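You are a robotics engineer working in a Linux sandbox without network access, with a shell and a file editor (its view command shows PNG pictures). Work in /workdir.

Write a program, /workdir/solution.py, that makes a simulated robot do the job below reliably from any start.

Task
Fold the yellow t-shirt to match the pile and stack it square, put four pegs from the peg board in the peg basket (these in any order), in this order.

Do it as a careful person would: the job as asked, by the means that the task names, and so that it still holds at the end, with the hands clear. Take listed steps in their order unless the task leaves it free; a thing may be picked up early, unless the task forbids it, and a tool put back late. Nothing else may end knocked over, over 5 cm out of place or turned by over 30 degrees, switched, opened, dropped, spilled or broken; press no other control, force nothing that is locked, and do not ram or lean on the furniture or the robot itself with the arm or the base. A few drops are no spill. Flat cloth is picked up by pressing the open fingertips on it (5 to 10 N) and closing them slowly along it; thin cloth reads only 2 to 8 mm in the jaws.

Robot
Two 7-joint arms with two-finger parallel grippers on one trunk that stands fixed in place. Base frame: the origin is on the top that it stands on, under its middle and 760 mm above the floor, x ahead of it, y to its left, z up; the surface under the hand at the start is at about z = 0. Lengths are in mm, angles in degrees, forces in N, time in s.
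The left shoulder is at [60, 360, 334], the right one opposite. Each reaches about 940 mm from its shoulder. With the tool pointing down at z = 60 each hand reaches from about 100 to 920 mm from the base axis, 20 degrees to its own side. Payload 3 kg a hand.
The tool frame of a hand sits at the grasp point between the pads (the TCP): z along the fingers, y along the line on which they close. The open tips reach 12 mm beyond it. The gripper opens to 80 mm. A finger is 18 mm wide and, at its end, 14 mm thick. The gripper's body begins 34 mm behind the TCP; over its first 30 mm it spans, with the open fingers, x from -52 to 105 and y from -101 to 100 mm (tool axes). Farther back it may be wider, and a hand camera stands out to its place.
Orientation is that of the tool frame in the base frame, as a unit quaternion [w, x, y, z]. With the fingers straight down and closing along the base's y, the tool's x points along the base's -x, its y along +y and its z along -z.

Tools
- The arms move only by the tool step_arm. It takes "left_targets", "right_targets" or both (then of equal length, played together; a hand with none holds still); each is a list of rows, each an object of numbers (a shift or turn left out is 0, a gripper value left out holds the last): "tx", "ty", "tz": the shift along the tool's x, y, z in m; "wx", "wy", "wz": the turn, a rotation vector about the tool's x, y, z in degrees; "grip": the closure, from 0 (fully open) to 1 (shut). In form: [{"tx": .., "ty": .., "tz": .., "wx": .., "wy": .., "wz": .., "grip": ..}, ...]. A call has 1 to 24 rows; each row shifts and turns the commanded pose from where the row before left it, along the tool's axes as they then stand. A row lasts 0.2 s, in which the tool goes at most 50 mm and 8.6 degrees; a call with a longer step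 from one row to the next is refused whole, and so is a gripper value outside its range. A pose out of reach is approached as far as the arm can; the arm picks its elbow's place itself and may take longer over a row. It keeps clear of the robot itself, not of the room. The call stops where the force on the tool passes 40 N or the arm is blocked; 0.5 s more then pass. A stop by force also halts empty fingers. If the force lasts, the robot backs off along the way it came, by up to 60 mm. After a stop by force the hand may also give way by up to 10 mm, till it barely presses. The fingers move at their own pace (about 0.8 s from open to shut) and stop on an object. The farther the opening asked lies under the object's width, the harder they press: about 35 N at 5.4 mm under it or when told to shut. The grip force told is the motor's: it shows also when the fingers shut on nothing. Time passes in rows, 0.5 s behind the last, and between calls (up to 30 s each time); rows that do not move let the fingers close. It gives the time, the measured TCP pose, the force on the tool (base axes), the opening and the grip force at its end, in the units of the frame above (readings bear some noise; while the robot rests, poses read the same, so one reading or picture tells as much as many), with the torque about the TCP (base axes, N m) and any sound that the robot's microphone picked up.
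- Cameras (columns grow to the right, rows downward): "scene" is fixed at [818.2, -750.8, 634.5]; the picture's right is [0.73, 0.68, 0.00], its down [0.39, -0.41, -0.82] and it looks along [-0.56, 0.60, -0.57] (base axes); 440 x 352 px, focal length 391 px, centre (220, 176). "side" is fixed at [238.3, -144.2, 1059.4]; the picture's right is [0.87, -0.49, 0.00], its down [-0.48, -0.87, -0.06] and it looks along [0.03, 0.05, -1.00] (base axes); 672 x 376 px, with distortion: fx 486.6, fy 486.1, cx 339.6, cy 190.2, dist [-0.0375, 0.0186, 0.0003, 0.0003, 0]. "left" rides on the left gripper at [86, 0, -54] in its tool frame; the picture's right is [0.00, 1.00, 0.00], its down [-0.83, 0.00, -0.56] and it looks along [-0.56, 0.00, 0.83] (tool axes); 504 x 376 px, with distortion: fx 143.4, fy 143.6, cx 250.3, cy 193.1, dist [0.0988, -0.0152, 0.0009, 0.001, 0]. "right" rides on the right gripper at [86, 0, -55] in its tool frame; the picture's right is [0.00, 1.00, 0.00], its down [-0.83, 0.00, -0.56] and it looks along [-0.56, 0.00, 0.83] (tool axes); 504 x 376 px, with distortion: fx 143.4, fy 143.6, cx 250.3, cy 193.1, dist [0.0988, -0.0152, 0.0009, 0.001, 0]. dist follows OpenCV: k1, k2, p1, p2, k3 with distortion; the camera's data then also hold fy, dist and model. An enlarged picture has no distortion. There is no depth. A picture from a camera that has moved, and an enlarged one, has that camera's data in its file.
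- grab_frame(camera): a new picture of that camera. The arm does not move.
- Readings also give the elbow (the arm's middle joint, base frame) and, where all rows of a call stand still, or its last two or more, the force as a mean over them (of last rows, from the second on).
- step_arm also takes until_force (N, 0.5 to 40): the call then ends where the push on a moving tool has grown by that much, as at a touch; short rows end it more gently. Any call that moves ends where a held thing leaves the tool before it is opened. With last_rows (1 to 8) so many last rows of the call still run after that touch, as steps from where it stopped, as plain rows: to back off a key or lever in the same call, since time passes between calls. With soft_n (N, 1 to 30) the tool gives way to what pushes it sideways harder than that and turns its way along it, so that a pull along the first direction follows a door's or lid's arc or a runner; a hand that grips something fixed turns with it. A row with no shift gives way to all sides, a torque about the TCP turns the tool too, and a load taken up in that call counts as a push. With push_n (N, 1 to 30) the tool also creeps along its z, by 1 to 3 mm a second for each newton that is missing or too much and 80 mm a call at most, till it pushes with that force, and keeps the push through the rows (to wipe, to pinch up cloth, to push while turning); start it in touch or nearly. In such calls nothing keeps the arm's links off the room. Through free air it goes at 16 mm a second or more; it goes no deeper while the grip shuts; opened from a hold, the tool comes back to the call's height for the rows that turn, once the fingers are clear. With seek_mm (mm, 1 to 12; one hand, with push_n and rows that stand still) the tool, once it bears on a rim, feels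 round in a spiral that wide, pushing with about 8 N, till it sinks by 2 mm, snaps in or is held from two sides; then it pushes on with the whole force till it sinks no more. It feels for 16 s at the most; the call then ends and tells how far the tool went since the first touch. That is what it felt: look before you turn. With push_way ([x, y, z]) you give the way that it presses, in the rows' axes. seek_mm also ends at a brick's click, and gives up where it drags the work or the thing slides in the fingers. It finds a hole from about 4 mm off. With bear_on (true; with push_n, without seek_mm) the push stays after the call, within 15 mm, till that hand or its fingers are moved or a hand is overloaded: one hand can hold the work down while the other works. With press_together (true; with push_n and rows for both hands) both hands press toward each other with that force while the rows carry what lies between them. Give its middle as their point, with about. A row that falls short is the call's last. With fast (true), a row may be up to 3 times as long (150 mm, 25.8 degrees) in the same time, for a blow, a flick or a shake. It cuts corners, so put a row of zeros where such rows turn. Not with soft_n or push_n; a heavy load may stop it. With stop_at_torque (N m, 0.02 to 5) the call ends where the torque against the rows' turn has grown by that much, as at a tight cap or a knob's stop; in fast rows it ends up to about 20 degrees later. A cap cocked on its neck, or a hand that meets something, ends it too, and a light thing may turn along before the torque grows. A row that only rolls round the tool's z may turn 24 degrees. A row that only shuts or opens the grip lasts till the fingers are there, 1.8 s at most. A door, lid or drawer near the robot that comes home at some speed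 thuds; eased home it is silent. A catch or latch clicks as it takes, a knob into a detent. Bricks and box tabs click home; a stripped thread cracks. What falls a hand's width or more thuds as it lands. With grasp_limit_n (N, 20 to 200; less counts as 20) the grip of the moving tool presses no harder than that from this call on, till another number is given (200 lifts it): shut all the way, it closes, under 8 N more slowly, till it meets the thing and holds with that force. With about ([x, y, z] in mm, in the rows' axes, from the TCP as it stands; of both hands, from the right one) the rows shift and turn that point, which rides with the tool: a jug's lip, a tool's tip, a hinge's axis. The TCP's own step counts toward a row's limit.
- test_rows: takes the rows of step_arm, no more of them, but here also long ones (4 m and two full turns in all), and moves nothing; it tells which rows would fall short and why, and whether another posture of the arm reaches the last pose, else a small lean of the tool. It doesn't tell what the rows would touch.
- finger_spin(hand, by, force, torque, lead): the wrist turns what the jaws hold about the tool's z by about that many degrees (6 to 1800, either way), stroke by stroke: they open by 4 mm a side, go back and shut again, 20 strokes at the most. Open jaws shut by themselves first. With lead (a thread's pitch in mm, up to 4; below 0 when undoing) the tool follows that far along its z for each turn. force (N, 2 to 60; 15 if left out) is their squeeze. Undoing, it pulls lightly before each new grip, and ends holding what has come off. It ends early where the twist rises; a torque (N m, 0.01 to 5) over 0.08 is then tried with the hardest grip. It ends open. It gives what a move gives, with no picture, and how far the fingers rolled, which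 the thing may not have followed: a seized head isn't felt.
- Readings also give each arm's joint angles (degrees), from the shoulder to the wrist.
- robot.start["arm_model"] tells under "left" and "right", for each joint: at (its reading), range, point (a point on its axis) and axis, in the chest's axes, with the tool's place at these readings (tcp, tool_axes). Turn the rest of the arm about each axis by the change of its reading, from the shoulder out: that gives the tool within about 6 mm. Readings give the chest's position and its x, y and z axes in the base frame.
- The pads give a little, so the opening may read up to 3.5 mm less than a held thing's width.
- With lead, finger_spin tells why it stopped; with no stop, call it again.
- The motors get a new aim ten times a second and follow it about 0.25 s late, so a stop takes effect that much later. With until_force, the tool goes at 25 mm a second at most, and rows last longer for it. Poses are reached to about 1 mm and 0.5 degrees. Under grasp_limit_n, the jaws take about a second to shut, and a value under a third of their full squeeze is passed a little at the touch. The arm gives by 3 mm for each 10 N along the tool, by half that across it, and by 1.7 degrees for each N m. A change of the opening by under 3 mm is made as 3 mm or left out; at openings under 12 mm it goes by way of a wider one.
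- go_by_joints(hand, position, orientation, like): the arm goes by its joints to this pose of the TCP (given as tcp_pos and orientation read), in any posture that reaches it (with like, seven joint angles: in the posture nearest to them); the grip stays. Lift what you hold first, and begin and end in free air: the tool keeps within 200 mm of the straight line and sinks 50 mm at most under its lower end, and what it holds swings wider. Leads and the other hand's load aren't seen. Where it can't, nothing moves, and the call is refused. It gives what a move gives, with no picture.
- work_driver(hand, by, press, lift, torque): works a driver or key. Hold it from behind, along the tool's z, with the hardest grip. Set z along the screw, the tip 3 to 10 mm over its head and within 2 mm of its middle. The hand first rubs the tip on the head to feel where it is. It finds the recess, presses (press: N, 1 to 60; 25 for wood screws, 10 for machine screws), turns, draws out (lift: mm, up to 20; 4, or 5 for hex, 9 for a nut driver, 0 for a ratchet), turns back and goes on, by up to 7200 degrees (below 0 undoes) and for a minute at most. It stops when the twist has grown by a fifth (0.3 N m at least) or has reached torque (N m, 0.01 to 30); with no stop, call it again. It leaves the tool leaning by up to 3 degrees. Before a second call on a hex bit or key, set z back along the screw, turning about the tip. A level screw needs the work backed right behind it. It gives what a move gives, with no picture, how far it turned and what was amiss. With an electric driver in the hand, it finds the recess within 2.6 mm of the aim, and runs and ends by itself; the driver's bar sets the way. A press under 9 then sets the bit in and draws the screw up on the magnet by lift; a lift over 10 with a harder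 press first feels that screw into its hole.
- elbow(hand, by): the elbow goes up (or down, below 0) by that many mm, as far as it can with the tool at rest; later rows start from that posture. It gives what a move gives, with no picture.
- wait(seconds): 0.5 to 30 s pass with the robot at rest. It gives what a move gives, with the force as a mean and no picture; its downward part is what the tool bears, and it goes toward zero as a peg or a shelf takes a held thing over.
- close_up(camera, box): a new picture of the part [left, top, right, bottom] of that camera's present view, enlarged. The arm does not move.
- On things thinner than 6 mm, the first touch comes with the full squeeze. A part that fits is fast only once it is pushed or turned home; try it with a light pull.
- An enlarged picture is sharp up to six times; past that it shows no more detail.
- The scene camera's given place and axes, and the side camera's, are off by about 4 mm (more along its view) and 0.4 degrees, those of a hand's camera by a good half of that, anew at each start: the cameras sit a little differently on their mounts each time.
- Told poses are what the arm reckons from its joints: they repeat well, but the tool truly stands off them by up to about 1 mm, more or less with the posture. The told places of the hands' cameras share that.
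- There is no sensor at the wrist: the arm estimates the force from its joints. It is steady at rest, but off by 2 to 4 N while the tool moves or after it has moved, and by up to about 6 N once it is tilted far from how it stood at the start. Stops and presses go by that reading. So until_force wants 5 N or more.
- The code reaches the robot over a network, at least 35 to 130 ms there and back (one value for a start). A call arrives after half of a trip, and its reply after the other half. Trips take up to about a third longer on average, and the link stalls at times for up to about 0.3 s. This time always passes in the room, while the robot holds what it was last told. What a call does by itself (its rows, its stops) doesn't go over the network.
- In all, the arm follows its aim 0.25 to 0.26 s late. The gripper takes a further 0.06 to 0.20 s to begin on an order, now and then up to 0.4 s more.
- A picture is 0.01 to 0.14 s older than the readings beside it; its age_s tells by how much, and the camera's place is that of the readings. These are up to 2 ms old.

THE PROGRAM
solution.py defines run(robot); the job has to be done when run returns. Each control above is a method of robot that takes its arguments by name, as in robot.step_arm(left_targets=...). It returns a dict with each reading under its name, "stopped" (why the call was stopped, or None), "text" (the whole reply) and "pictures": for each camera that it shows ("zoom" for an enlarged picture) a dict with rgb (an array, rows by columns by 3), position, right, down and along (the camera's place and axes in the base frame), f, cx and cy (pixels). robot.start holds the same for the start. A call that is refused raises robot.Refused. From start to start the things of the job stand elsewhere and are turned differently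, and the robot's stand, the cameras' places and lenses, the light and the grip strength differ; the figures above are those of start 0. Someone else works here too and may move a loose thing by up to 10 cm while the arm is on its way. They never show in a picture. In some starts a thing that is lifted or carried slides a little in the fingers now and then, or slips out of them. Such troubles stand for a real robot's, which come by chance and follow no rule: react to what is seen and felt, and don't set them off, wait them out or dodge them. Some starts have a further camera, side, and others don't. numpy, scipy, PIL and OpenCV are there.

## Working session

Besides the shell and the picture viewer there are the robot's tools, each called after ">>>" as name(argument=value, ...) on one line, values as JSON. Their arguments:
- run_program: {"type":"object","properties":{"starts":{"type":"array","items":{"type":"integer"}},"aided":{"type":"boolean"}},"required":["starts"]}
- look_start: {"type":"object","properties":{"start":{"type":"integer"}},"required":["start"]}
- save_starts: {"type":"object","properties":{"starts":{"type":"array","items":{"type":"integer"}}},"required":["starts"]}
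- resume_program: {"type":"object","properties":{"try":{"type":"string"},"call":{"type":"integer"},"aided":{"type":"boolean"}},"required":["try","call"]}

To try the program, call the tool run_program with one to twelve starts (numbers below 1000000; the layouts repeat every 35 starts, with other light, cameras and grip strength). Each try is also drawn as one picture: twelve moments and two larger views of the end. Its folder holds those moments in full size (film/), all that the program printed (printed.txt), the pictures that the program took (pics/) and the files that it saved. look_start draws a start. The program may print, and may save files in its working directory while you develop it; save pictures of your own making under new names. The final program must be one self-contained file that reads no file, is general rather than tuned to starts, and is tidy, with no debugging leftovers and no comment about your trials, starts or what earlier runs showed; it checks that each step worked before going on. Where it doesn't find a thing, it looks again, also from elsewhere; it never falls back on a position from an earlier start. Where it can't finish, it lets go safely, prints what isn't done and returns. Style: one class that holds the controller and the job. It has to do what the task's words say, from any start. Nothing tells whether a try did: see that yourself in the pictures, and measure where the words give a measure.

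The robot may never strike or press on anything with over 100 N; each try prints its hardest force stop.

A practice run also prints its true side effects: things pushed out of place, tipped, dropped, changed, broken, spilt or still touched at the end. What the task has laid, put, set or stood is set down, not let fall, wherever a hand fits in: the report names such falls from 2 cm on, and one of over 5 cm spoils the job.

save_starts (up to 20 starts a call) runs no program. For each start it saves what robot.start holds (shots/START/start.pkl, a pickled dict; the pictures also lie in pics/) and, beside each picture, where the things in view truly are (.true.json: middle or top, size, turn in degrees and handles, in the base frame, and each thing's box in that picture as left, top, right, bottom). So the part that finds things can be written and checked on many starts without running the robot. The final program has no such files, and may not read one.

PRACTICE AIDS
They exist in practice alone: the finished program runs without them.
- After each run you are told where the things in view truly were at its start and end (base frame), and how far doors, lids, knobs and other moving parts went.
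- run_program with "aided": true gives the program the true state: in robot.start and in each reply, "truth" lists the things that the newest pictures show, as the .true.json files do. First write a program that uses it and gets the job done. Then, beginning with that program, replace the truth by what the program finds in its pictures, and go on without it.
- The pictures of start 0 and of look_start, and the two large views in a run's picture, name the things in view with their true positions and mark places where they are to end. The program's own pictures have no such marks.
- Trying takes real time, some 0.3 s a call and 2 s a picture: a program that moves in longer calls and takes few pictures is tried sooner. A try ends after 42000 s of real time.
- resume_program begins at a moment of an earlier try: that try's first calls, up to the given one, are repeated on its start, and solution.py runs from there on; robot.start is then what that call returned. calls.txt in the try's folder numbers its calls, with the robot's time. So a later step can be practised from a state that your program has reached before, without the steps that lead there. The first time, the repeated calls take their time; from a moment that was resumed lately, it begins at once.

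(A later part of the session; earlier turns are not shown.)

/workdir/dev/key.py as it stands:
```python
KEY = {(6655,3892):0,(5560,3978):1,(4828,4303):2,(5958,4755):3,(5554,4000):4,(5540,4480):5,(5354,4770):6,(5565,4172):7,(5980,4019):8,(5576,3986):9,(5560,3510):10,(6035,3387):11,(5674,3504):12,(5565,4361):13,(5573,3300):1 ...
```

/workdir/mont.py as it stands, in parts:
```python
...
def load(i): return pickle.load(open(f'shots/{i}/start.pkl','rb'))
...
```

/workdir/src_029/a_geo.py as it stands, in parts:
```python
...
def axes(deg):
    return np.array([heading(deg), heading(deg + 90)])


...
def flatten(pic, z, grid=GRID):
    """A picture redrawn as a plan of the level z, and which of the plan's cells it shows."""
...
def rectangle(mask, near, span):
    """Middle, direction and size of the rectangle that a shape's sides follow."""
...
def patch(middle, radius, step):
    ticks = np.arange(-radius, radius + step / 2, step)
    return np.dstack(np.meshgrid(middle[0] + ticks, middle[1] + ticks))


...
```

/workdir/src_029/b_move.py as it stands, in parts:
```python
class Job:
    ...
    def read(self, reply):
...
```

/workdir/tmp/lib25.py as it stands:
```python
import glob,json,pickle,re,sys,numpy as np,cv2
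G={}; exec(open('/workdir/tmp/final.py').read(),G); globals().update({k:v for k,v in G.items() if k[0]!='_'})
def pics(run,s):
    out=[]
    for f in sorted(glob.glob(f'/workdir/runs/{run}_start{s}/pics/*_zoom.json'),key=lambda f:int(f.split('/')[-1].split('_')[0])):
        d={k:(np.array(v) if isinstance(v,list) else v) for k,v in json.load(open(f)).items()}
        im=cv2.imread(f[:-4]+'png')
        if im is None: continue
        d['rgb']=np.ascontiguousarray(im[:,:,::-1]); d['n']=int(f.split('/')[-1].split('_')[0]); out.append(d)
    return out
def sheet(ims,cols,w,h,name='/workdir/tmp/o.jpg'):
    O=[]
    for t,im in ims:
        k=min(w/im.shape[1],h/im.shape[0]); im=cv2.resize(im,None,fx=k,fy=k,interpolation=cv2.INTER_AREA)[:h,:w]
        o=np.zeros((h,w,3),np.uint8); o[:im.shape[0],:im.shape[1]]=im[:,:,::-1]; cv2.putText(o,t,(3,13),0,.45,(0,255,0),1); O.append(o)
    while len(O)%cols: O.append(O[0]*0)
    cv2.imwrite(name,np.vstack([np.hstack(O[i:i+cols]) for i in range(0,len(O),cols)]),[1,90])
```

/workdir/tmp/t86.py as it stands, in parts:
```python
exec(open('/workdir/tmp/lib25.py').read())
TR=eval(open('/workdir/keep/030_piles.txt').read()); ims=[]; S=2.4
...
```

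```bash
cd /workdir; cat keep/030_piles.txt; python3 build.py final tmp/final.py >/dev/null; python3 tmp/t73.py 030; python3 - <<'E'
import json,glob
for s in (0,1,2,3):
    for f in sorted(glob.glob(f'/workdir/shots/{s}/pics/*scene.true.json')):
        for t in json.load(open(f))['things']:
            if 'peg' not in t['name']: print(s,t)
E
```

```text
{135:(428,273,120),136:(363,368,84),137:(383,386,79),138:(431,307,78),139:(367,389,91),140:(347,385,81),141:(394,300,105),142:(391,307,89),143:(413,332,79),144:(370,366,104),145:(431,279,117),146:(432,319,108)}
135 [-0.6] size [245. 176.] off [7. 1.] turn -4.5 edges 22.0 out [8. 6.] hull [-126.  -93.] [135.  96.] crease 0.35
136 [-4.0] size [229. 182.] off [-0.  4.] turn 5.5 edges 19.0 out [ 3. 11.] hull [-125.  -95.] [122. 103.] crease 0.53
137 [-0.7, -3.5] size [229. 196.] off [-1. -1.] turn -4.0 edges 12.0 out [14. 10.] hull [-125. -108.] [122. 105.] crease 0.40
138 [-2.8, -2.4, -4.7] size [228. 175.] off [-0. -3.] turn -3.0 edges 16.0 out [ 9. 10.] hull [-123.  -96.] [117.  94.] crease 0.45
139 [-4.4] size [231. 167.] off [-2. -5.] turn 3.5 edges 23.0 out [9. 7.] hull [-130.  -95.] [118.  83.] crease 0.34
140 [5.1, -4.2] size [237. 180.] off [ 13. -11.] turn -1.0 edges 18.0 out [9. 9.] hull [-114. -108.] [136.  85.] crease 0.31
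141 [-9.0] size [231. 181.] off [-3. -2.] turn -1.0 edges 8.0 out [7. 6.] hull [-127.  -99.] [117.  94.] crease 0.62
142 [-8.1] size [236. 180.] off [5. 4.] turn -2.5 edges 14.0 out [10.  6.] hull [-122.  -90.] [129.  99.] crease 0.45
143 [-8.8] size [231. 176.] off [ 4. -2.] turn 0.0 edges 8.0 out [9. 6.] hull [-121.  -96.] [124.  92.] crease 0.33
144 [-6.1] size [224. 181.] off [-5. -0.] turn 1.0 edges 9.0 out [9. 9.] hull [-127.  -99.] [112.  98.] crease 0.45
145 [-5.4] size [239. 190.] off [ 3. -3.] turn -1.0 edges 10.0 out [10. 10.] hull [-126. -108.] [126.  95.] crease 0.41
146 [-4.8] size [224. 181.] off [-7.  6.] turn -6.0 edges 22.0 out [ 8. 10.] hull [-128.  -94.] [110. 106.] crease 0.51
0 {'name': 'yellow t-shirt', 'centre': [336.0, 53.0, 30.0], 'corners': [[227.0, 54.0, 11.0], [376.0, -61.0, 8.0], [432.0, 35.0, 3.0], [322.0, 142.0, 9.0]], 'top_z': 98.0, 'own_corners': [[265.0, 45.0, 2.0], [320.0, 51.0, 1.0], [372.0, -49.0, 1.0], [276.0, 128.0, 1.0]], 'lies_open': 0.2, 'neck': [423.0, 26.0, 4.0], 'box': [259, 147, 322, 205]}
1 {'name': 'yellow t-shirt', 'centre': [368.0, -72.0, 30.0], 'corners': [[272.0, -55.0, 3.0], [382.0, -161.0, 9.0], [477.0, -74.0, 11.0], [328.0, 41.0, 8.0]], 'top_z': 98.0, 'own_corners': [[439.0, -65.0, 2.0], [384.0, -71.0, 1.0], [332.0, 29.0, 1.0], [428.0, -148.0, 1.0]], 'lies_open': 0.2, 'neck': [281.0, -46.0, 4.0], 'box': [168, 144, 237, 200]}
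2 {'name': 'yellow t-shirt', 'centre': [386.0, -47.0, 30.0], 'corners': [[278.0, -45.0, 11.0], [426.0, -161.0, 8.0], [482.0, -65.0, 3.0], [372.0, 42.0, 9.0]], 'top_z': 98.0, 'own_corners': [[315.0, -55.0, 2.0], [370.0, -49.0, 1.0], [422.0, -149.0, 1.0], [326.0, 28.0, 1.0]], 'lies_open': 0.2, 'neck': [473.0, -74.0, 4.0], 'box': [198, 161, 251, 213]}
3 {'name': 'yellow t-shirt', 'centre': [368.0, -72.0, 30.0], 'corners': [[272.0, -55.0, 3.0], [382.0, -161.0, 9.0], [477.0, -74.0, 11.0], [328.0, 41.0, 8.0]], 'top_z': 98.0, 'own_corners': [[439.0, -65.0, 2.0], [384.0, -71.0, 1.0], [332.0, 29.0, 1.0], [428.0, -148.0, 1.0]], 'lies_open': 0.2, 'neck': [281.0, -46.0, 4.0], 'box': [242, 178, 318, 244]}
```

View /workdir/tmp/o.jpg

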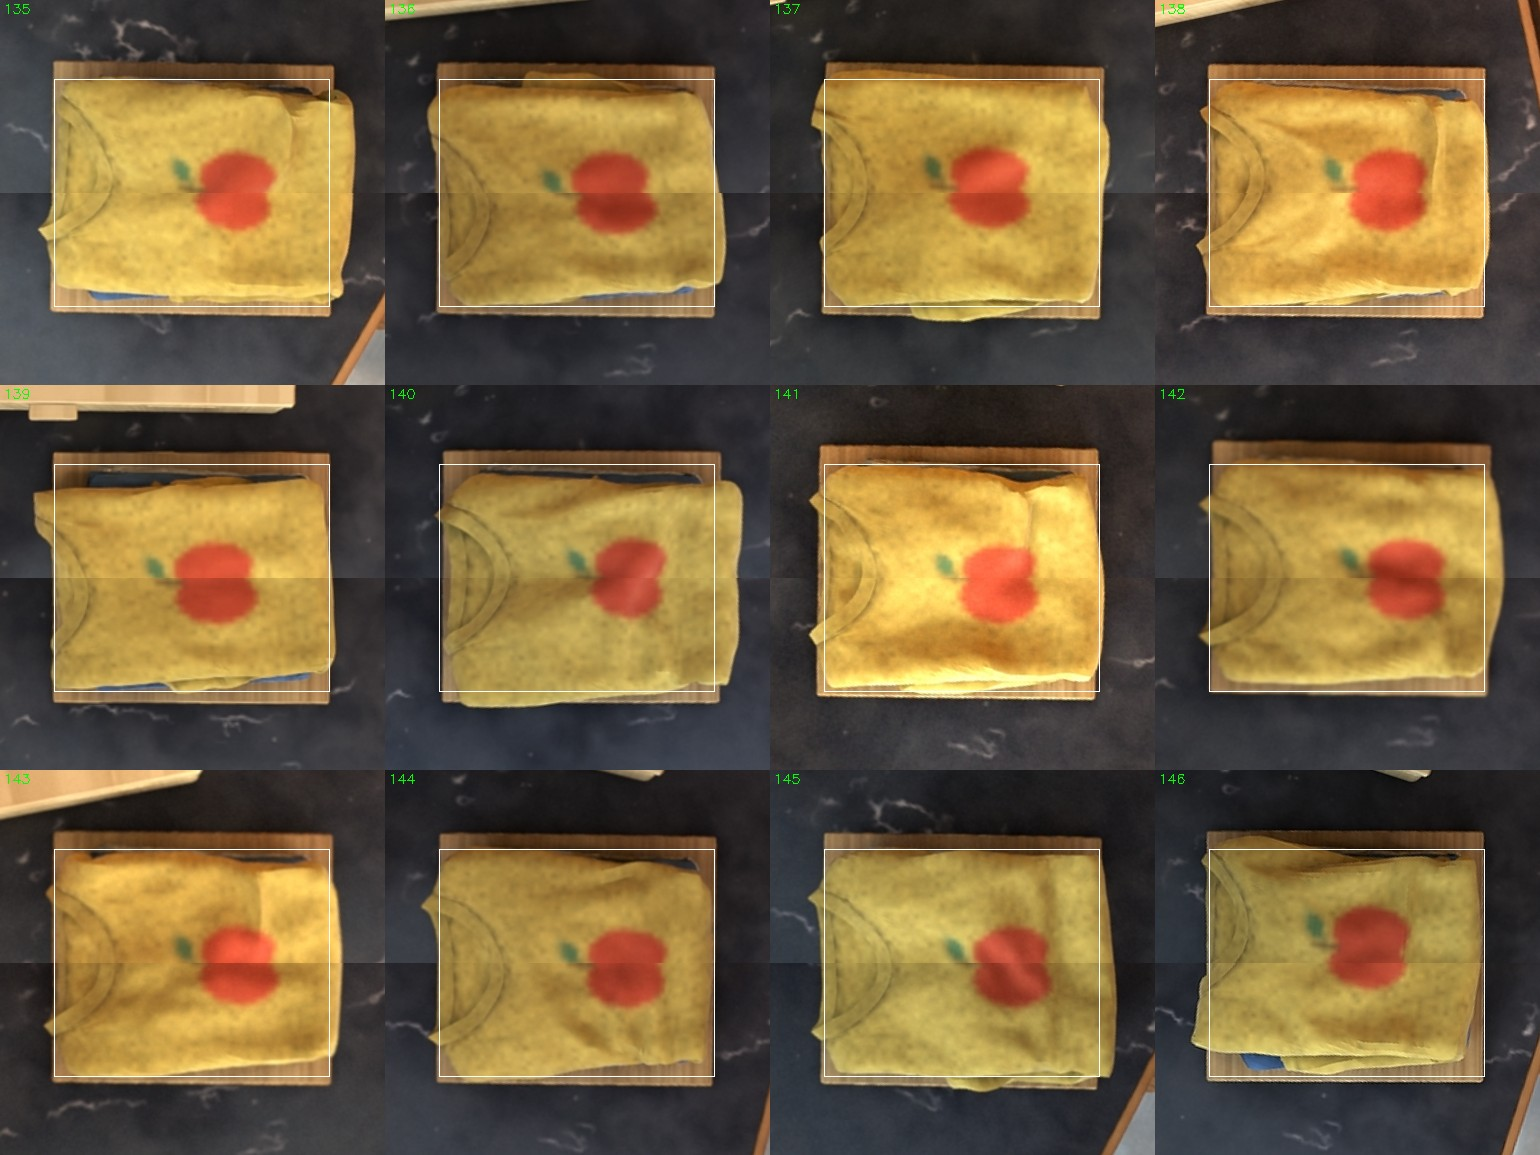

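```bash
cd /workdir; python3 - <<'E'
import json,glob,cv2,numpy as np
exec(open('/workdir/tmp/lib25.py').read())
n=0; ims=[]
for s in range(35):
    f=f'/workdir/shots/{s}/pics/000_side.true.json'
    try: T=json.load(open(f))['things']
    except Exception: continue
    P=[t for t in T if 'peg' not in t['name'] and 'yellow' not in t['name']]
    b=[t for t in P if 'blue' in t['name']]
    if not b or 'box' not in b[0]: continue
    if n<2: print(s,P)
    n+=1
    d={k:(np.array(v) if isinstance(v,list) else v) for k,v in json.load(open(f[:-10]+'.json')).items()}
    d['rgb']=np.ascontiguousarray(cv2.imread(f[:-10]+'.png')[:,:,::-1])
    t=b[0]; c=np.array(t['centre'][:2]); way=t['yaw']-90
    g=c+patch((0,0),170,.8)@axes(way); im=flatten(d,t['foot_top_z'][1]-3,g)[0].astype(np.uint8).copy()
    px=lambda p:tuple(int(x) for x in (np.array(p)+170)/.8)
    h=np.array(sorted(t['size'][:2])[::-1])/2
    cv2.rectangle(im,px(-h),px(h),(255,255,255),1); ims.append((f"{s} {t['size']}",im))
    if len(ims)==8: break
sheet(ims,4,400,400)
E
```

```text
4 [{'name': 'folded blue t-shirt', 'centre': [370.0, 366.0, 41.0], 'size': [189.0, 229.0, 21.0], 'yaw': 104.0, 'tilt': 0, 'foot_top_z': [31.0, 52.0], 'box': [420, 214, 504, 301]}, {'name': 'folded white t-shirt', 'centre': [366.0, 364.0, 20.0], 'size': [189.0, 229.0, 21.0], 'yaw': 103.0, 'tilt': 0, 'foot_top_z': [8.0, 32.0], 'box': [424, 247, 498, 300]}]
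6 [{'name': 'folded blue t-shirt', 'centre': [432.0, 319.0, 41.0], 'size': [189.0, 229.0, 21.0], 'yaw': 108.0, 'tilt': 0, 'foot_top_z': [31.0, 52.0], 'box': [212, 212, 273, 296]}, {'name': 'folded white t-shirt', 'centre': [428.0, 321.0, 20.0], 'size': [189.0, 229.0, 21.0], 'yaw': 107.0, 'tilt': 0, 'foot_top_z': [8.0, 32.0], 'box': [232, 272, 260, 295]}, {'name': 'linen board', 'centre': [431.0, 322.0, 5.0], 'size': [210.0, 260.0, 10.0], 'yaw': 108.0, 'tilt': 0, 'foot_top_z': [0.0, 10.0], 'box': [204, 203, 276, 302]}]
```

View /workdir/tmp/o.jpg

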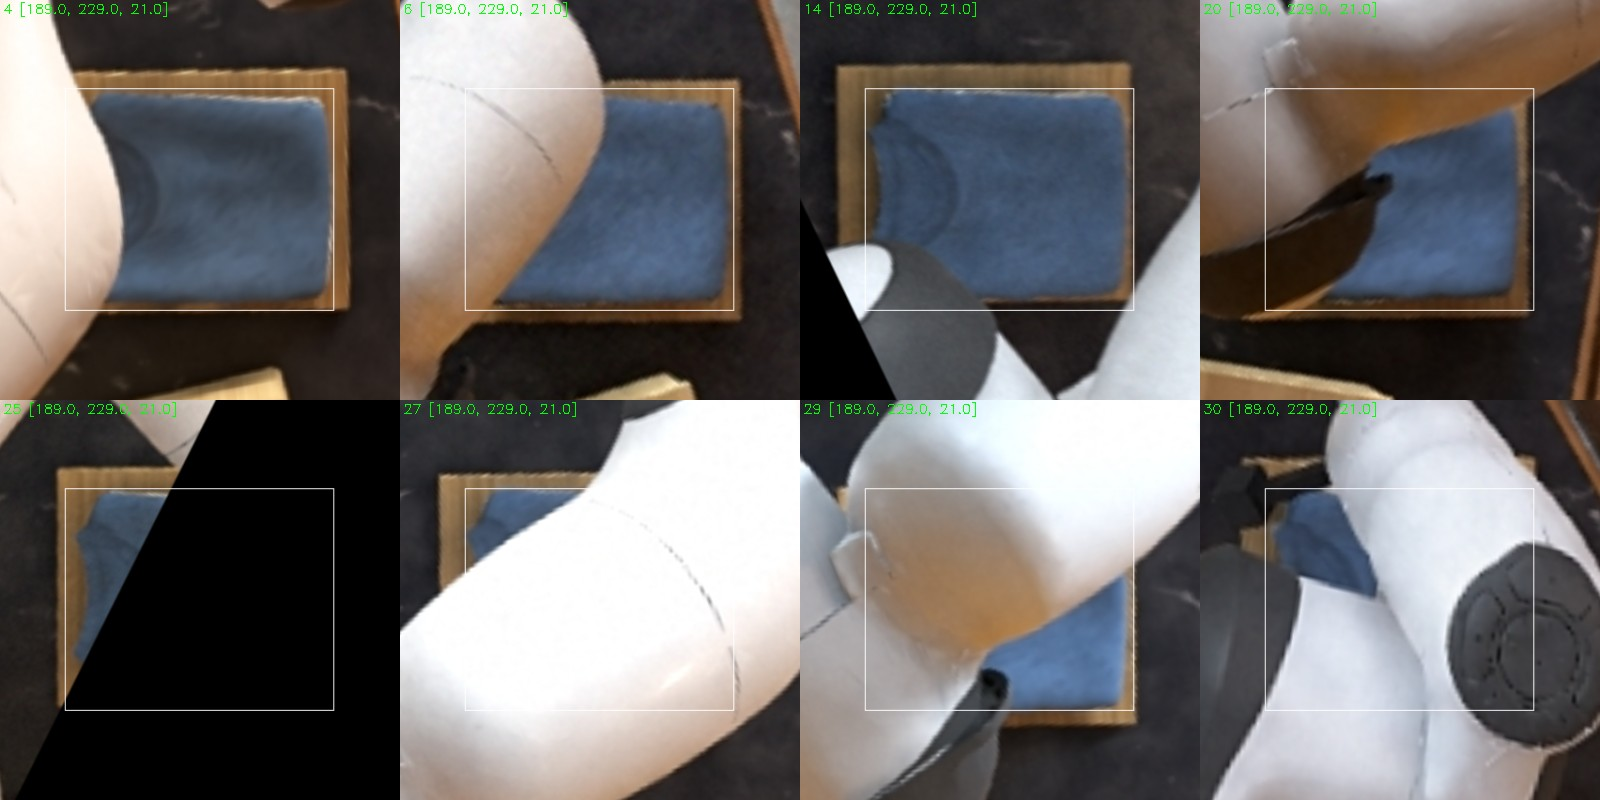

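```bash
cd /workdir; for s in 123 124 125 126 127 128 129 130 131 132 133 134; do echo "== $s"; grep -E "^[0-9. ]*(shape|spots|stack|collar end|RESULT|pile )| (shape|stack|collar end|RESULT) " runs/029_start$s/log.txt | cut -c1-190 | head -40; done | head -150; ls runs | cut -d_ -f1 | sort | uniq -c | tail -12
```

```text
== 123
    shape [410.9, -22.0] -8.9 [424.0, 180.3] out 6.2
    spots {'left': [[227.3, 70.0], -98.9], 'right': [[206.5, -60.3], 81.1]} sides [62.5, -69.5] ends [-213.7, -214.1] far 223.1 length 437.0
    pile [389.1, 326.2] -13.0 [202.5, 168.6] None
    shape [505.0, -38.0] -9.4 [210.4, 180.7] out 4.7
    spots {'left': [[429.4, 46.9], -99.4], 'right': [[407.0, -95.4], 80.6]} sides [71.4, -72.6] ends [-104.5, -103.3] far 113.1 length 217.0
    collar end [86.0, 78.0] [-122.0, -116.0]
    stack [2.0, 3.2] -1.0 [229.6, 181.6] edges 6.4 out [7.9, 11.8] red 2980.0 2.4 creases [0.45, 0.53]
    RESULT -3.2
== 124
    shape [396.5, -37.7] -7.9 [428.1, 170.6] out 6.3
    spots {'left': [[207.9, 52.0], -97.9], 'right': [[191.5, -73.2], 82.1]} sides [62.9, -63.3] ends [-217.2, -216.2] far 221.8 length 438.5
    pile [409.7, 269.8] -10.0 [201.5, 169.4] None
    shape [487.1, -45.3] -6.9 [210.5, 173.4] out 4.5
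    spots {'left': [[407.8, 35.1], -96.9], 'right': [[389.3, -104.4], 83.1]} sides [70.3, -70.4] ends [-104.4, -105.9] far 109.6 length 214.8
    collar end [80.0, 72.0] [-118.0, -114.0]
    stack [0.5, 8.0] -1.0 [217.9, 176.5] edges 13.7 out [9.8, 8.1] red 2940.0 0.21 creases [1.24, 0.95]
    RESULT -2.1
    shape [405.5, -23.1] -9.5 [425.3, 165.4] out 10.3
    spots {'left': [[216.5, 67.4], -99.5], 'right': [[201.0, -55.7], 80.5]} sides [58.2, -65.8] ends [-219.4, -214.4] far 215.6 length 432.5
    pile [409.9, 270.1] -10.0 [201.2, 169.5] None
    shape [489.7, -34.5] -8.0 [218.9, 168.9] out 4.0
    spots {'left': [[408.3, 46.8], -98.0], 'right': [[387.5, -90.5], 82.0]} sides [69.2, -69.7] ends [-107.9, -109.4] far 117.3 length 225.9
    collar end [86.0, 78.0] [-121.0, -120.0]
    stack [2.4, -1.5] 2.5 [231.1, 163.4] edges 16.9 out [8.9, 4.8] red 2940.0 1.19 creases [0.53, 0.69]
    RESULT -4.4
== 125
    shape [396.0, -14.3] -12.6 [415.9, 174.1] out 14.1
    spots {'left': [[218.2, 76.8], -102.6], 'right': [[190.6, -44.1], 77.4]} sides [50.0, -74.0] ends [-211.4, -211.8] far 218.1 length 429.7
    pile [428.9, 317.6] -8.5 [201.4, 167.8] None
    shape [486.4, -30.6] -10.1 [205.3, 178.6] out 8.0
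    spots {'left': [[415.9, 52.0], -100.1], 'right': [[387.2, -87.7], 79.9]} sides [68.9, -73.7] ends [-99.9, -103.5] far 115.6 length 217.3
    collar end [104.0, 74.0] [-105.0, -112.0]
    collar end [92.0, 78.0] [-106.0, -110.0]
    stack [-1.74, 0.97] 2.5 [223.4, 185.8] edges 6.6 out [5.7, 12.3] red 2932.0 4.0 creases [0.45, 0.43]
    RESULT -2.7
    shape [371.8, -34.2] -15.3 [422.0, 169.8] out 11.7
    spots {'left': [[188.2, 70.2], -105.3], 'right': [[167.9, -52.9], 74.7]} sides [52.1, -71.9] ends [-222.7, -209.7] far 216.0 length 432.1
    pile [428.9, 317.9] -8.5 [201.5, 168.0] None
    shape [459.6, -55.8] -13.3 [208.3, 175.6] out 3.7
    spots {'left': [[391.4, 33.5], -103.3], 'right': [[359.6, -105.4], 76.7]} sides [71.2, -71.4] ends [-102.9, -101.8] far 110.5 length 212.8
    collar end [78.0, 98.0] [-115.0, -123.0]
    collar end [86.0, 92.0] [-108.0, -122.0]
    stack [-1.05, -1.2] -1.5 [229.0, 183.8] edges 5.9 out [10.2, 11.8] red 2940.0 1.08 creases [0.67, 0.55]
    RESULT -3.2
== 126
    shape [397.6, 21.0] 4.3 [426.4, 173.1] out 7.4
    spots {'left': [[193.7, 65.0], -85.7], 'right': [[204.3, -63.0], 94.3]} sides [59.1, -69.4] ends [-218.1, -217.1] far 224.0 length 441.6
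    pile [382.7, 374.5] 18.0 [203.6, 168.6] None
    shape [492.8, 27.6] 4.8 [206.1, 177.7] out 4.7
    spots {'left': [[400.0, 92.8], -85.2], 'right': [[411.6, -50.5], 94.8]} sides [72.6, -71.1] ends [-103.1, -103.4] far 111.2 length 214.4
    collar end [78.0, 100.0] [-114.0, -112.0]
    collar end [84.0, 88.0] [-109.0, -112.0]
    stack [1.5, -3.5] 2.0 [226.7, 181.7] edges 8.7 out [10.5, 8.2] red 2952.0 1.27 creases [0.69, 0.86]
    RESULT -6.8
== 127
    shape [397.6, -17.5] -4.4 [422.5, 174.8] out 8.5
    spots {'left': [[209.7, 61.5], -94.4], 'right': [[195.6, -68.0], 85.6]} sides [64.2, -66.0] ends [-211.5, -215.5] far 220.9 length 434.4
    pile [398.2, 321.1] 9.0 [202.3, 169.3] None
    shape [491.3, -25.8] -3.9 [225.8, 177.1] out 5.4
    spots {'left': [[403.9, 51.8], -93.9], 'right': [[391.6, -91.7], 86.1]} sides [71.4, -72.6] ends [-108.6, -110.9] far 123.3 length 233.1
    collar end [88.0, 82.0] [-109.0, -115.0]
    stack [20.2, 10.3] -6.0 [227.9, 182.5] edges 31.1 out [12.3, 6.0] red 3044.0 0.4 creases [0.49, 0.35]
    RESULT 6.1
    shape [395.4, -22.3] -4.7 [422.7, 166.8] out 6.3
    spots {'left': [[205.8, 52.5], -94.7], 'right': [[193.7, -70.9], 85.3]} sides [59.0, -65.0] ends [-213.1, -215.1] far 222.7 length 436.8
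    pile [398.2, 321.0] 9.0 [202.3, 169.5] None
    shape [489.0, -27.3] -4.2 [208.8, 168.7] out 7.7
    spots {'left': [[408.1, 48.9], -94.2], 'right': [[397.7, -90.9], 85.8]} sides [70.1, -70.1] ends [-102.2, -102.4] far 117.1 length 219.4
    collar end [90.0, 88.0] [-117.0, -114.0]
    stack [-13.1, -1.4] -2.0 [214.9, 178.7] edges 20.8 out [8.0, 10.5] red 3132.0 6.4 creases [0.45, 0.64]
    RESULT -4.2
== 128
    shape [403.3, -19.9] -5.4 [421.5, 173.6] out 7.2
    spots {'left': [[213.7, 64.2], -95.4], 'right': [[203.6, -67.2], 84.6]} sides [65.9, -65.9] ends [-214.6, -212.3] far 219.1 length 432.5
    pile [389.2, 342.4] 2.5 [202.5, 166.8] None
    shape [496.6, -29.4] -4.4 [206.1, 175.2] out 3.9
    spots {'left': [[414.3, 47.3], -94.4], 'right': [[405.7, -92.8], 85.6]} sides [70.2, -70.1] ends [-103.9, -101.8] far 112.0 length 214.8
    collar end [84.0, 86.0] [-108.0, -110.0]
    stack [5.2, -0.8] -1.5 [224.0, 182.0] edges 7.6 out [10.7, 8.0] red 2860.0 5.1 creases [0.6, 0.77]
    RESULT -7.0
== 129
    shape [380.3, -20.1] 1.63 [421.3, 164.4] out 30.4
    TROUBLE the folded shirt is out of shape insist>fold_hem_up>take_near_end
    shape [380.1, -20.4] 1.63 [421.8, 164.8] out 30.5
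    TROUBLE the folded shirt is out of shape blaming>fold_shirt>insist>fold_hem_up>take_near_end
    shape [369.7, -20.7] 4.3 [424.1, 172.9] out 10.0
    spots {'left': [[169.7, 22.5], -85.7], 'right': [[177.7, -101.3], 94.3]} sides [58.1, -66.0] ends [-214.1, -215.5] far 218.8 length 433.6
    pile [375.2, 340.8] 31.0 [201.2, 165.5] None
    shape [465.2, -12.5] 5.3 [215.3, 176.2] out 5.9
    spots {'left': [[369.6, 46.7], -84.7], 'right': [[379.5, -89.6], 95.3]} sides [67.9, -68.8] ends [-105.7, -108.5] far 114.1 length 221.1
    collar end [90.0, 84.0] [-120.0, -118.0]
    stack [0.89, -0.45] 3.5 [231.9, 179.7] edges 10.1 out [7.7, 6.7] red 3020.0 2.9 creases [0.55, 0.63]
    RESULT -8.3
== 130
    shape [395.6, -28.5] -11.1 [417.2, 169.0] out 6.8
    spots {'left': [[212.3, 64.0], -101.1], 'right': [[195.0, -59.0], 78.9]} sides [55.5, -68.5] ends [-215.6, -209.0] far 219.5 length 431.8
    pile [396.6, 307.8] 6.5 [200.8, 168.9] None
    shape [485.6, -45.6] -10.1 [204.8, 171.7] out 3.1
    spots {'left': [[412.5, 39.3], -100.1], 'right': [[389.5, -100.1], 79.9]} sides [70.8, -70.5] ends [-102.8, -101.0] far 106.1 length 208.0
    collar end [74.0, 84.0] [-116.0, -117.0]
    stack [-3.6, -1.3] 4.0 [214.5, 169.9] edges 16.0 out [6.7, 3.9] red 2864.0 6.7 creases [0.41, 0.45]
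    RESULT -9.0
== 131
    shape [406.1, 57.9] 0.1 [422.2, 182.0] out 11.1
    spots {'left': [[212.0, 123.0], -89.9], 'right': [[210.0, -9.0], 90.1]} sides [65.4, -66.6] ends [-212.0, -214.2] far 217.0 length 430.1
    pile [397.7, 396.9] -24.0 [204.6, 170.3] None
    shape [500.7, 56.9] 1.6 [219.5, 183.7] out 5.0
    spots {'left': [[411.9, 125.9], -88.4], 'right': [[409.9, -18.2], 91.6]} sides [71.5, -72.5] ends [-102.9, -108.9] far 117.3 length 223.2
    collar end [100.0, 76.0] [-120.0, -118.0]
    collar end [98.0, 80.0] [-124.0, -119.0]
    stack [-1.4, -3.3] 2.0 [234.7, 194.0] edges 12.4 out [9.9, 15.6] red 2704.0 8.9 creases [0.26, 0.29]
    RESULT 0.64
    shape [389.0, 47.2] 1.98 [427.4, 185.0] out 10.3
    spots {'left': [[188.1, 112.8], -88.0], 'right': [[187.8, -11.3], 92.0]} sides [72.5, -51.5] ends [-216.5, -221.1] far 221.7 length 440.5
    shape [389.0, 47.3] 1.98 [427.6, 185.0] out 10.4
    spots {'left': [[188.1, 112.9], -88.0], 'right': [[189.8, -11.1], 92.0]} sides [72.5, -51.5] ends [-216.5, -219.1] far 221.8 length 439.6
    shape [389.8, 34.5] 0.64 [423.2, 179.3] out 18.9
    spots {'left': [[194.0, 105.8], -89.4], 'right': [[190.0, -18.3], 90.6]} sides [73.4, -50.6] ends [-213.0, -218.4] far 219.7 length 435.4
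    pile [397.5, 396.7] -24.0 [204.4, 170.3] None
    shape [478.9, 31.8] -2.9 [223.9, 185.5] out 8.1
    spots {'left': [[397.9, 102.1], -92.9], 'right': [[373.8, -40.0], 87.1]} sides [66.2, -76.9] ends [-100.4, -117.4] far 119.9 length 228.8
    collar end [118.0, 74.0] [-110.0, -114.0]
    collar end [112.0, 92.0] [-112.0, -110.0]
    stack [-3.0, -2.5] 9.5 [233.3, 195.9] edges 26.3 out [11.3, 13.9] red 2892.0 10.5 creases [0.25, 0.24]
    RESULT 1.3
    shape [402.7, 28.0] -8.1 [424.6, 172.6] out 9.1
    spots {'left': [[211.2, 111.4], -98.1], 'right': [[200.3, -13.3], 81.9]} sides [55.7, -69.3] ends [-219.2, -212.6] far 216.4 length 432.3
    pile [397.7, 396.7] -23.5 [204.4, 170.3] None
    shape [496.1, 15.8] -5.1 [221.9, 176.2] out 6.0
    spots {'left': [[407.8, 94.7], -95.1], 'right': [[397.7, -46.6], 84.9]} sides [70.9, -70.8] ends [-110.9, -108.5] far 116.5 length 226.3
    collar end [108.0, 68.0] [-120.0, -126.0]
    collar end [90.0, 84.0] [-122.0, -121.0]
    stack [-0.35, -1.61] -1.0 [235.3, 188.9] edges 7.6 out [6.8, 11.4] red 2908.0 8.0 creases [0.24, 0.27]
    RESULT -3.6
== 132
    shape [384.5, -36.8] -14.2 [420.7, 175.9] out 12.6
    spots {'left': [[203.2, 60.7], -104.2], 'right': [[177.9, -60.8], 75.8]} sides [50.2, -73.8] ends [-217.6, -212.5] far 216.9 length 432.0
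    pile [389.6, 283.0] -7.0 [202.6, 171.1] None
    shape [469.9, -56.7] -12.2 [211.7, 182.4] out 4.7
    spots {'left': [[396.0, 34.2], -102.2], 'right': [[370.7, -107.7], 77.8]} sides [73.3, -70.7] ends [-107.4, -102.2] far 114.4 length 219.2
    collar end [106.0, 80.0] [-110.0, -111.0]
    collar end [100.0, 88.0] [-108.0, -113.0]
    stack [-3.3, -1.3] -1.5 [232.7, 188.6] edges 10.1 out [9.5, 15.7] red 3080.0 2.5 creases [0.54, 0.3]
    RESULT 0.7
    shape [404.0, -28.2] -7.5 [424.4, 172.1] out 5.8
    spots {'left': [[219.8, 61.2], -97.5], 'right': [[199.2, -69.2], 82.5]} sides [64.5, -67.5] ends [-212.3, -215.6] far 223.0 length 436.9
    pile [389.4, 283.0] -7.0 [202.4, 170.9] None
    shape [495.5, -45.0] -6.5 [206.4, 170.7] out 7.5
    spots {'left': [[416.2, 32.5], -96.5], 'right': [[403.5, -102.9], 83.5]} sides [68.0, -68.0] ends [-103.6, -100.7] far 115.7 length 217.9
     12 019
     12 020
     12 021
     12 022
     12 023
     12 024
     12 025
     12 026
      1 027
      1 028
     12 029
     12 030
```

```bash
cd /workdir; cat build.py; cat tmp/t77.py; cat tmp/t83.py | head -60; nproc
```

```text
"""build.py final | dev [variants.py]"""
import sys, re
src = open('/workdir/src/a_geo.py').read() + '\n\n' + ''.join(open(f'/workdir/src/{n}.py').read() for n in ('b_move', 'c_cloth', 'd_pegs'))
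if sys.argv[1] == 'final':
    src = re.sub(r"^ *self\.(note|keep|saw|show|blame|zoom|spy|peek|portrait)\(.*\n", '', src, flags=re.M)
    src = re.sub(r" or VARY\('once', False\)", '', src)
    src = re.sub(r"VARY\('\w+', ([^()]+)\)", r'\1', src)
    out = sys.argv[2] if len(sys.argv) > 2 else '/workdir/solution.py'
else:
    src = src.replace('contextlib.suppress(RuntimeError)', 'self.blaming()')
    src = src.replace('class Job:', open('/workdir/dev/hooks.py').read() + open('/workdir/dev/key.py').read() + '\nclass Job(Debug):')
    src = src[:src.index('def run(robot):')] + open(sys.argv[2]).read() + '''
def run(robot):
    st = KEY.get((round(robot.start['left_tcp_pos'][0]*10), round(robot.start['right_tcp_pos'][0]*10)))
    CHOICE.update(variant(st)); j = Job(robot); j.note('variant', st, CHOICE)
    try: main(j)
    except Exception:
        j.note(traceback.format_exc()); print('crash')
'''
    out = '/workdir/solution.py'
compile(src, 'solution.py', 'exec'); open(out, 'w').write(src); print(len(src.split('\n')), 'lines')
exec(open('/workdir/tmp/lib25.py').read())
run=sys.argv[1]; ims=[]; S=0.62
for s in sys.argv[2:]:
    r=f'runs/{run}_start{s}'; log=open(r+'/log.txt').read(); piles=re.findall(r'pile \[([^\]]*)\] ([-\d.]+)',log); res=re.findall(r'RESULT ([-\d.inf]+)',log)
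    way=float(piles[-1][1]); pile=np.array(eval(piles[-1][0]))-3*heading(way)
    for i,f in enumerate(sorted(glob.glob(r+'/*_stack.pkl'),key=lambda f:int(f.split('/')[-1].split('_')[0]))):
        k=int(f.split('/')[-1].split('_')[0]); a,b=[pickle.load(open(x,'rb'))['pic'] for x in (f,f.replace('%02d_stack'%k,'%02d_stackr'%(k+1)))]
        g=pile+patch((0,0),155,1/S)@axes(way); A,B=(flatten(p,68,g)[0].astype(np.uint8) for p in (a,b)); n=len(A)//2; im=np.ascontiguousarray(np.vstack([B[:n],A[n:]]))
        px=lambda p:tuple(int(x) for x in (np.array(p)+155)*S)
        cv2.rectangle(im,px((-114.5,-94.5)),px((114.5,94.5)),(255,255,255),1); ims.append(('%s/%d %s'%(s,i,res[i]),im[::-1][10:-10]))
sheet(ims,8,194,174)
import sys,os,pickle,glob,re,numpy as np
sys.path[:0]=['/workdir/tmp','/workdir/dev']; os.chdir('/workdir/tmp/dry')
from fake import Fake; import final as S; from final import *
for s in (112,115,122):
    r=f'/workdir/runs/026_start{s}'; piles=re.findall(r'pile \[([^\]]*)\] ([-\d.]+)',open(r+'/log.txt').read()); way=float(piles[-1][1]); pile=np.array(eval(piles[-1][0]))-3*heading(way)
    j=Job(Fake(9,None))
    for f in sorted(glob.glob(r+'/*_stack.pkl'),key=lambda f:int(f.split('/')[-1].split('_')[0])):
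        k=int(f.split('/')[-1].split('_')[0]); P=[pickle.load(open(x,'rb'))['pic'] for x in (f,f.replace('%02d_stack'%k,'%02d_stackr'%(k+1)))]
        j.overhead=lambda *a:P.pop(0); j.drift=0; print(s,round(j.stack_faults(pile,way),1),round(j.drift,1),end=' | ')
    print()
j=Job(Fake(9,None)); j.go(j.line(np.array([500,30]),90,140,300)); j.check_hold=lambda:0
go=j.go; n=[0]
def bad(*l,**o):
    n[0]+=1
    if n[0]==1: go(j.shifted(['right'],(0,14,0),100)); raise RuntimeError('x')
    print([ {k:(v['pos'].round() if k!='speed' else v) for k,v in leg.items()} for leg in l]); return go(*l,**o)
j.go=bad; j.carry(j.line(np.array([450,300]),80,140,300,speed=180)); print(j.span())
j=Job(Fake(9,None)); seq=[1,None,-1.5,None,0.5,-0.3]; log=[]
for m in 'survey take_back fold_side insist smooth_down recover'.split(): setattr(j,m,lambda *a,m=m:log.append(m[:4]))
j.open_out=lambda:(0,dict(hem=0,way=0)); j.find_pile=lambda:(1,2)
def lay(*a):
    if seq[0] is None: seq.pop(0); raise RuntimeError
j.lay_on_pile=lay; j.stack_faults=lambda *a:seq.pop(0); print(j.fold_shirt(),seq,log.count('take'))
2
```

```bash
cd /workdir; ls -l --time-style=full-iso -t . keep src tmp dev | grep -v '^total' | awk '{print $6,substr($7,1,8),$9}' | sort -r | head -60; for r in 024 025 026 027 028 029 030; do python3 - <<E
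import glob
t=[float(open(f).read().strip().split('\n')[-1].split()[1]) for f in glob.glob('/workdir/runs/${r}_start*/calls.txt')]
print('$r',len(t),round(sum(t)),max(t))
E
done
```

```text
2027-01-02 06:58:46 o.jpg
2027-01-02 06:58:17 final.py
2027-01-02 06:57:14 tmp
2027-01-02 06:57:14 t86.py
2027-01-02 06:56:47 t85.py
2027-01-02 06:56:13 t73.py
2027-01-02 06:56:13 keep
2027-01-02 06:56:13 030_146.pkl
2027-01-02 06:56:13 030_145.pkl
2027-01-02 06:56:13 030_144.pkl
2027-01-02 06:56:12 030_143.pkl
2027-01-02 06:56:12 030_142.pkl
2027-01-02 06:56:12 030_141.pkl
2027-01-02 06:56:11 030_140.pkl
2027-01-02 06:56:11 030_139.pkl
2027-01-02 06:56:11 030_138.pkl
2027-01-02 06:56:10 030_137.pkl
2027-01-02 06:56:09 030_136.pkl
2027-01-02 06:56:09 030_135.pkl
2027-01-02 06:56:08 030_piles.txt
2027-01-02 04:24:12 runs
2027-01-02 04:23:05 solution.py
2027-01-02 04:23:05 final_030.py
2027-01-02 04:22:47 t84.py
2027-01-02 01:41:49 t83.py
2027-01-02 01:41:40 src_029
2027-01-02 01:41:27 v29.py
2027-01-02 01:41:27 dry
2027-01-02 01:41:27 dev
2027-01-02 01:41:16 c_cloth.py
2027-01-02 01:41:16 b_move.py
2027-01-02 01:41:16 a_geo.py
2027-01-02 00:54:47 v27.py
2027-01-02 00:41:20 t82.py
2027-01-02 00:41:20 nips.pkl
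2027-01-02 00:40:59 t81.py
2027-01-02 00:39:18 t80.py
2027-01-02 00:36:42 t77.py
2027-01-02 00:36:17 t76.py
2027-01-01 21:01:13 v26.py
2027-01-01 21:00:59 src_026
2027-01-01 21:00:59 final_025.py
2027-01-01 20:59:53 t75.py
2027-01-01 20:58:49 t74.py
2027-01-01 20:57:36 a0.txt
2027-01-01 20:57:36 025_piles.txt
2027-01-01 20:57:32 a1.txt
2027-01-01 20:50:37 t72.py
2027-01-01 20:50:37 d_pegs.py
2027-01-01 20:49:59 t71.py
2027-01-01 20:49:30 025_111.pkl
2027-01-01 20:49:30 025_110.pkl
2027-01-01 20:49:29 025_109.pkl
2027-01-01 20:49:29 025_108.pkl
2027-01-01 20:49:29 025_107.pkl
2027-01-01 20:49:28 025_106.pkl
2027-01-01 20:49:28 025_105.pkl
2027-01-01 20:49:27 025_104.pkl
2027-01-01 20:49:27 025_103.pkl
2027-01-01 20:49:27 025_102.pkl
024 12 8129 1062.1
025 12 7149 1504.1
026 12 12564 2442.2
027 1 110 110.0
028 1 164 164.5
029 12 8931 1449.1
030 12 7224 1627.4
```

```bash
cd /workdir; ls runs/029_start123 | head -50; python3 - <<'E'
exec(open('/workdir/tmp/lib25.py').read())
ims=[]
for s in range(123,135):
    r=f'/workdir/runs/029_start{s}'; log=open(r+'/log.txt').read()
    sh=[(np.array(eval(a)),float(b),eval(c)) for a,b,c in re.findall(r'shape \[([^\]]*)\] ([-\d.]+) \[([^\]]*)\]',log)]
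    sh=[x for x in sh if x[2][0]<300]
    f=sorted(glob.glob(r+'/*_packet.pkl'),key=lambda f:int(f.split('/')[-1].split('_')[0]))[0]
    d=pickle.load(open(f,'rb')); m,w,sz=sh[0]
    g=m+patch((0,0),150,.75)@axes(w); im=flatten(d['pic'],15,g)[0].astype(np.uint8)
    ims.append((f'{s} {sz}',im))
sheet(ims,4,390,390)
E
```

```text
01_survey.jpg
01_survey.pkl
02_spread.jpg
02_spread.pkl
03_hem.jpg
03_hem.pkl
04_spread.jpg
04_spread.pkl
05_hem.jpg
05_hem.pkl
06_flip.jpg
06_flip.pkl
07_held.jpg
07_held.pkl
08_flip.jpg
08_flip.pkl
09_held.jpg
09_held.pkl
10_strip.jpg
10_strip.pkl
11_pile.jpg
11_pile.pkl
12_packet.jpg
12_packet.pkl
13_halfl.jpg
13_halfl.pkl
14_halfr.jpg
14_halfr.pkl
15_stack.jpg
15_stack.pkl
16_stackr.jpg
16_stackr.pkl
17_pegs.jpg
17_pegs.pkl
18_pegs.jpg
18_pegs.pkl
19_close.jpg
19_close.pkl
20_recheck.jpg
20_recheck.pkl
21_pegs.jpg
21_pegs.pkl
22_pegs.jpg
22_pegs.pkl
23_close.jpg
23_close.pkl
24_pegs.jpg
24_pegs.pkl
25_pegs.jpg
25_pegs.pkl
```

View /workdir/tmp/o.jpg

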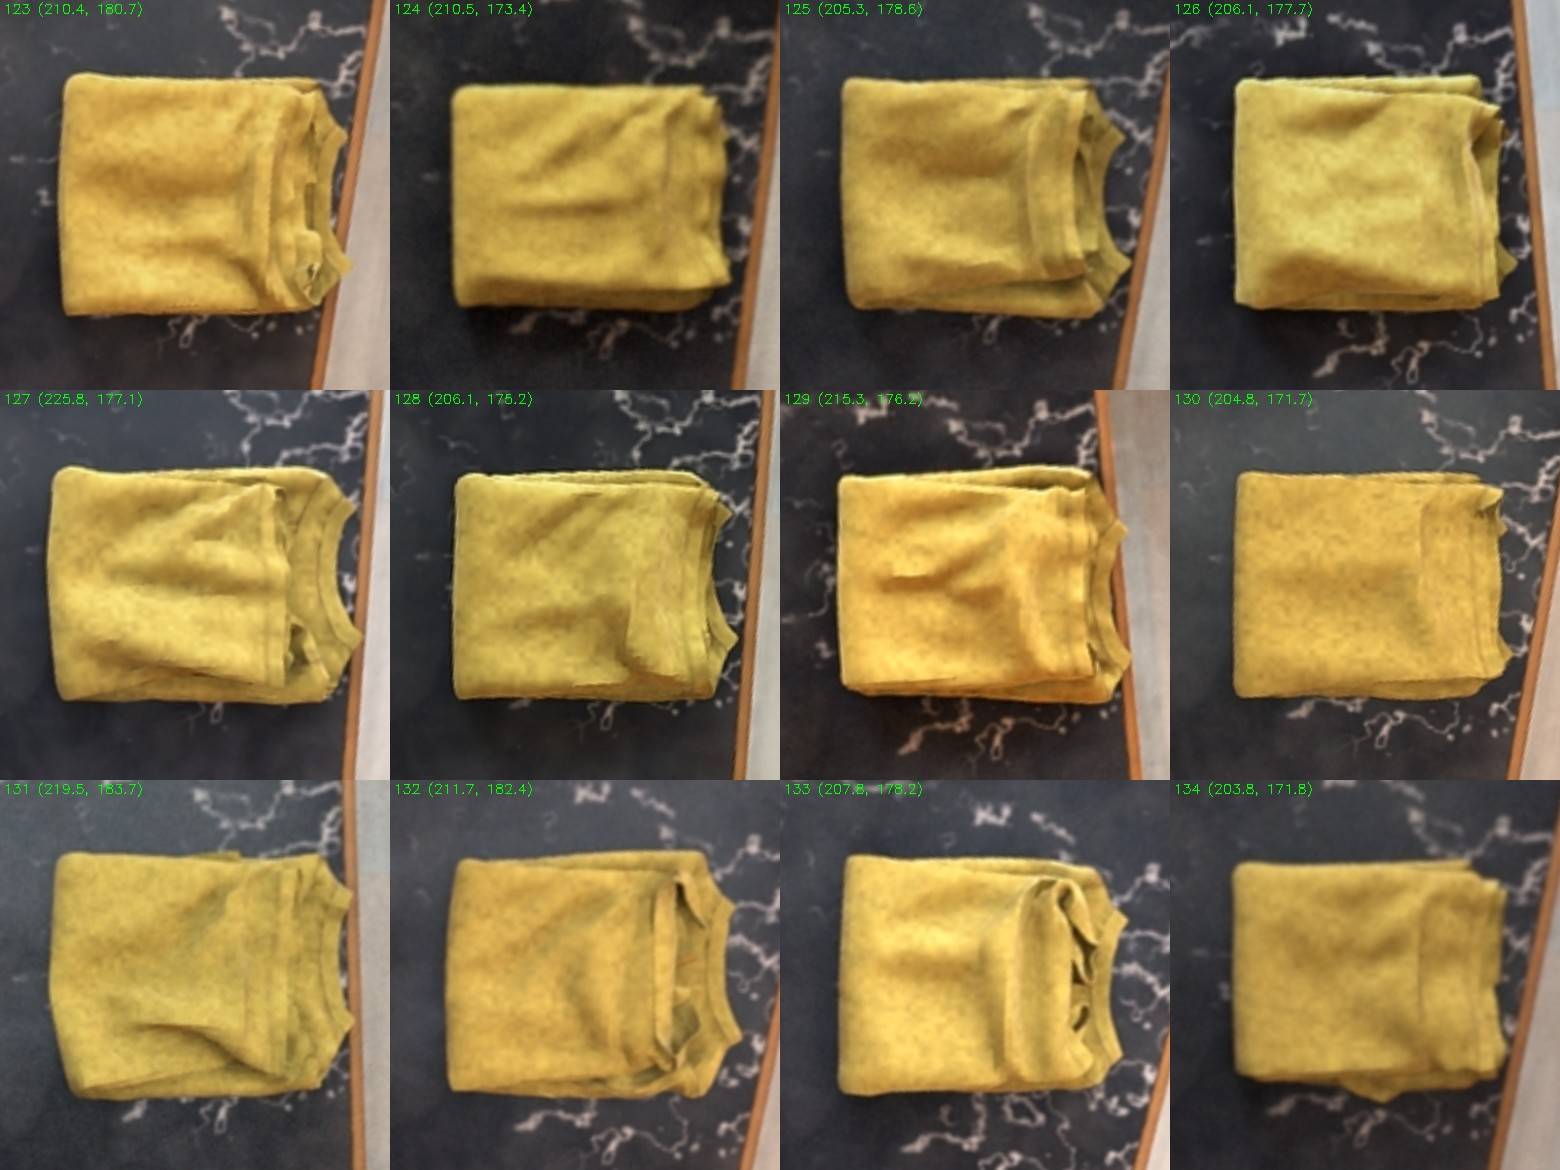

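```bash
cd /workdir; ls runs/030_start146 runs/030_start146/film; ls runs/030_start146/pics | tail -8; grep -rl "own_corners" runs --include=*.txt --include=*.json 2>/dev/null | cut -d/ -f2 | sort -u | tail -20; ls keep
```

```text
runs/030_start146:
calls.txt
film
film.png
pics
printed.txt
solution.py

runs/030_start146/film:
00_0s.png
01_21s.png
02_51s.png
03_72s.png
04_97s.png
05_119s.png
06_153s.png
07_187s.png
08_235s.png
09_278s.png
10_353s.png
11_402s.png
233_zoom.json
233_zoom.png
241_zoom.json
241_zoom.png
251_zoom.json
251_zoom.png
253_zoom.json
253_zoom.png
021_start2
021_start24
021_start25
021_start31
021_start32
021_start33
021_start5
021_start8
024_start41
024_start42
024_start44
024_start46
024_start47
024_start50
024_start54
024_start56
024_start61
024_start63
024_start73
024_start74
025_100.pkl
025_101.pkl
025_102.pkl
025_103.pkl
025_104.pkl
025_105.pkl
025_106.pkl
025_107.pkl
025_108.pkl
025_109.pkl
025_110.pkl
025_111.pkl
025_piles.txt
030_135.pkl
030_136.pkl
030_137.pkl
030_138.pkl
030_139.pkl
030_140.pkl
030_141.pkl
030_142.pkl
030_143.pkl
030_144.pkl
030_145.pkl
030_146.pkl
030_piles.txt
final_025.py
final_030.py
```

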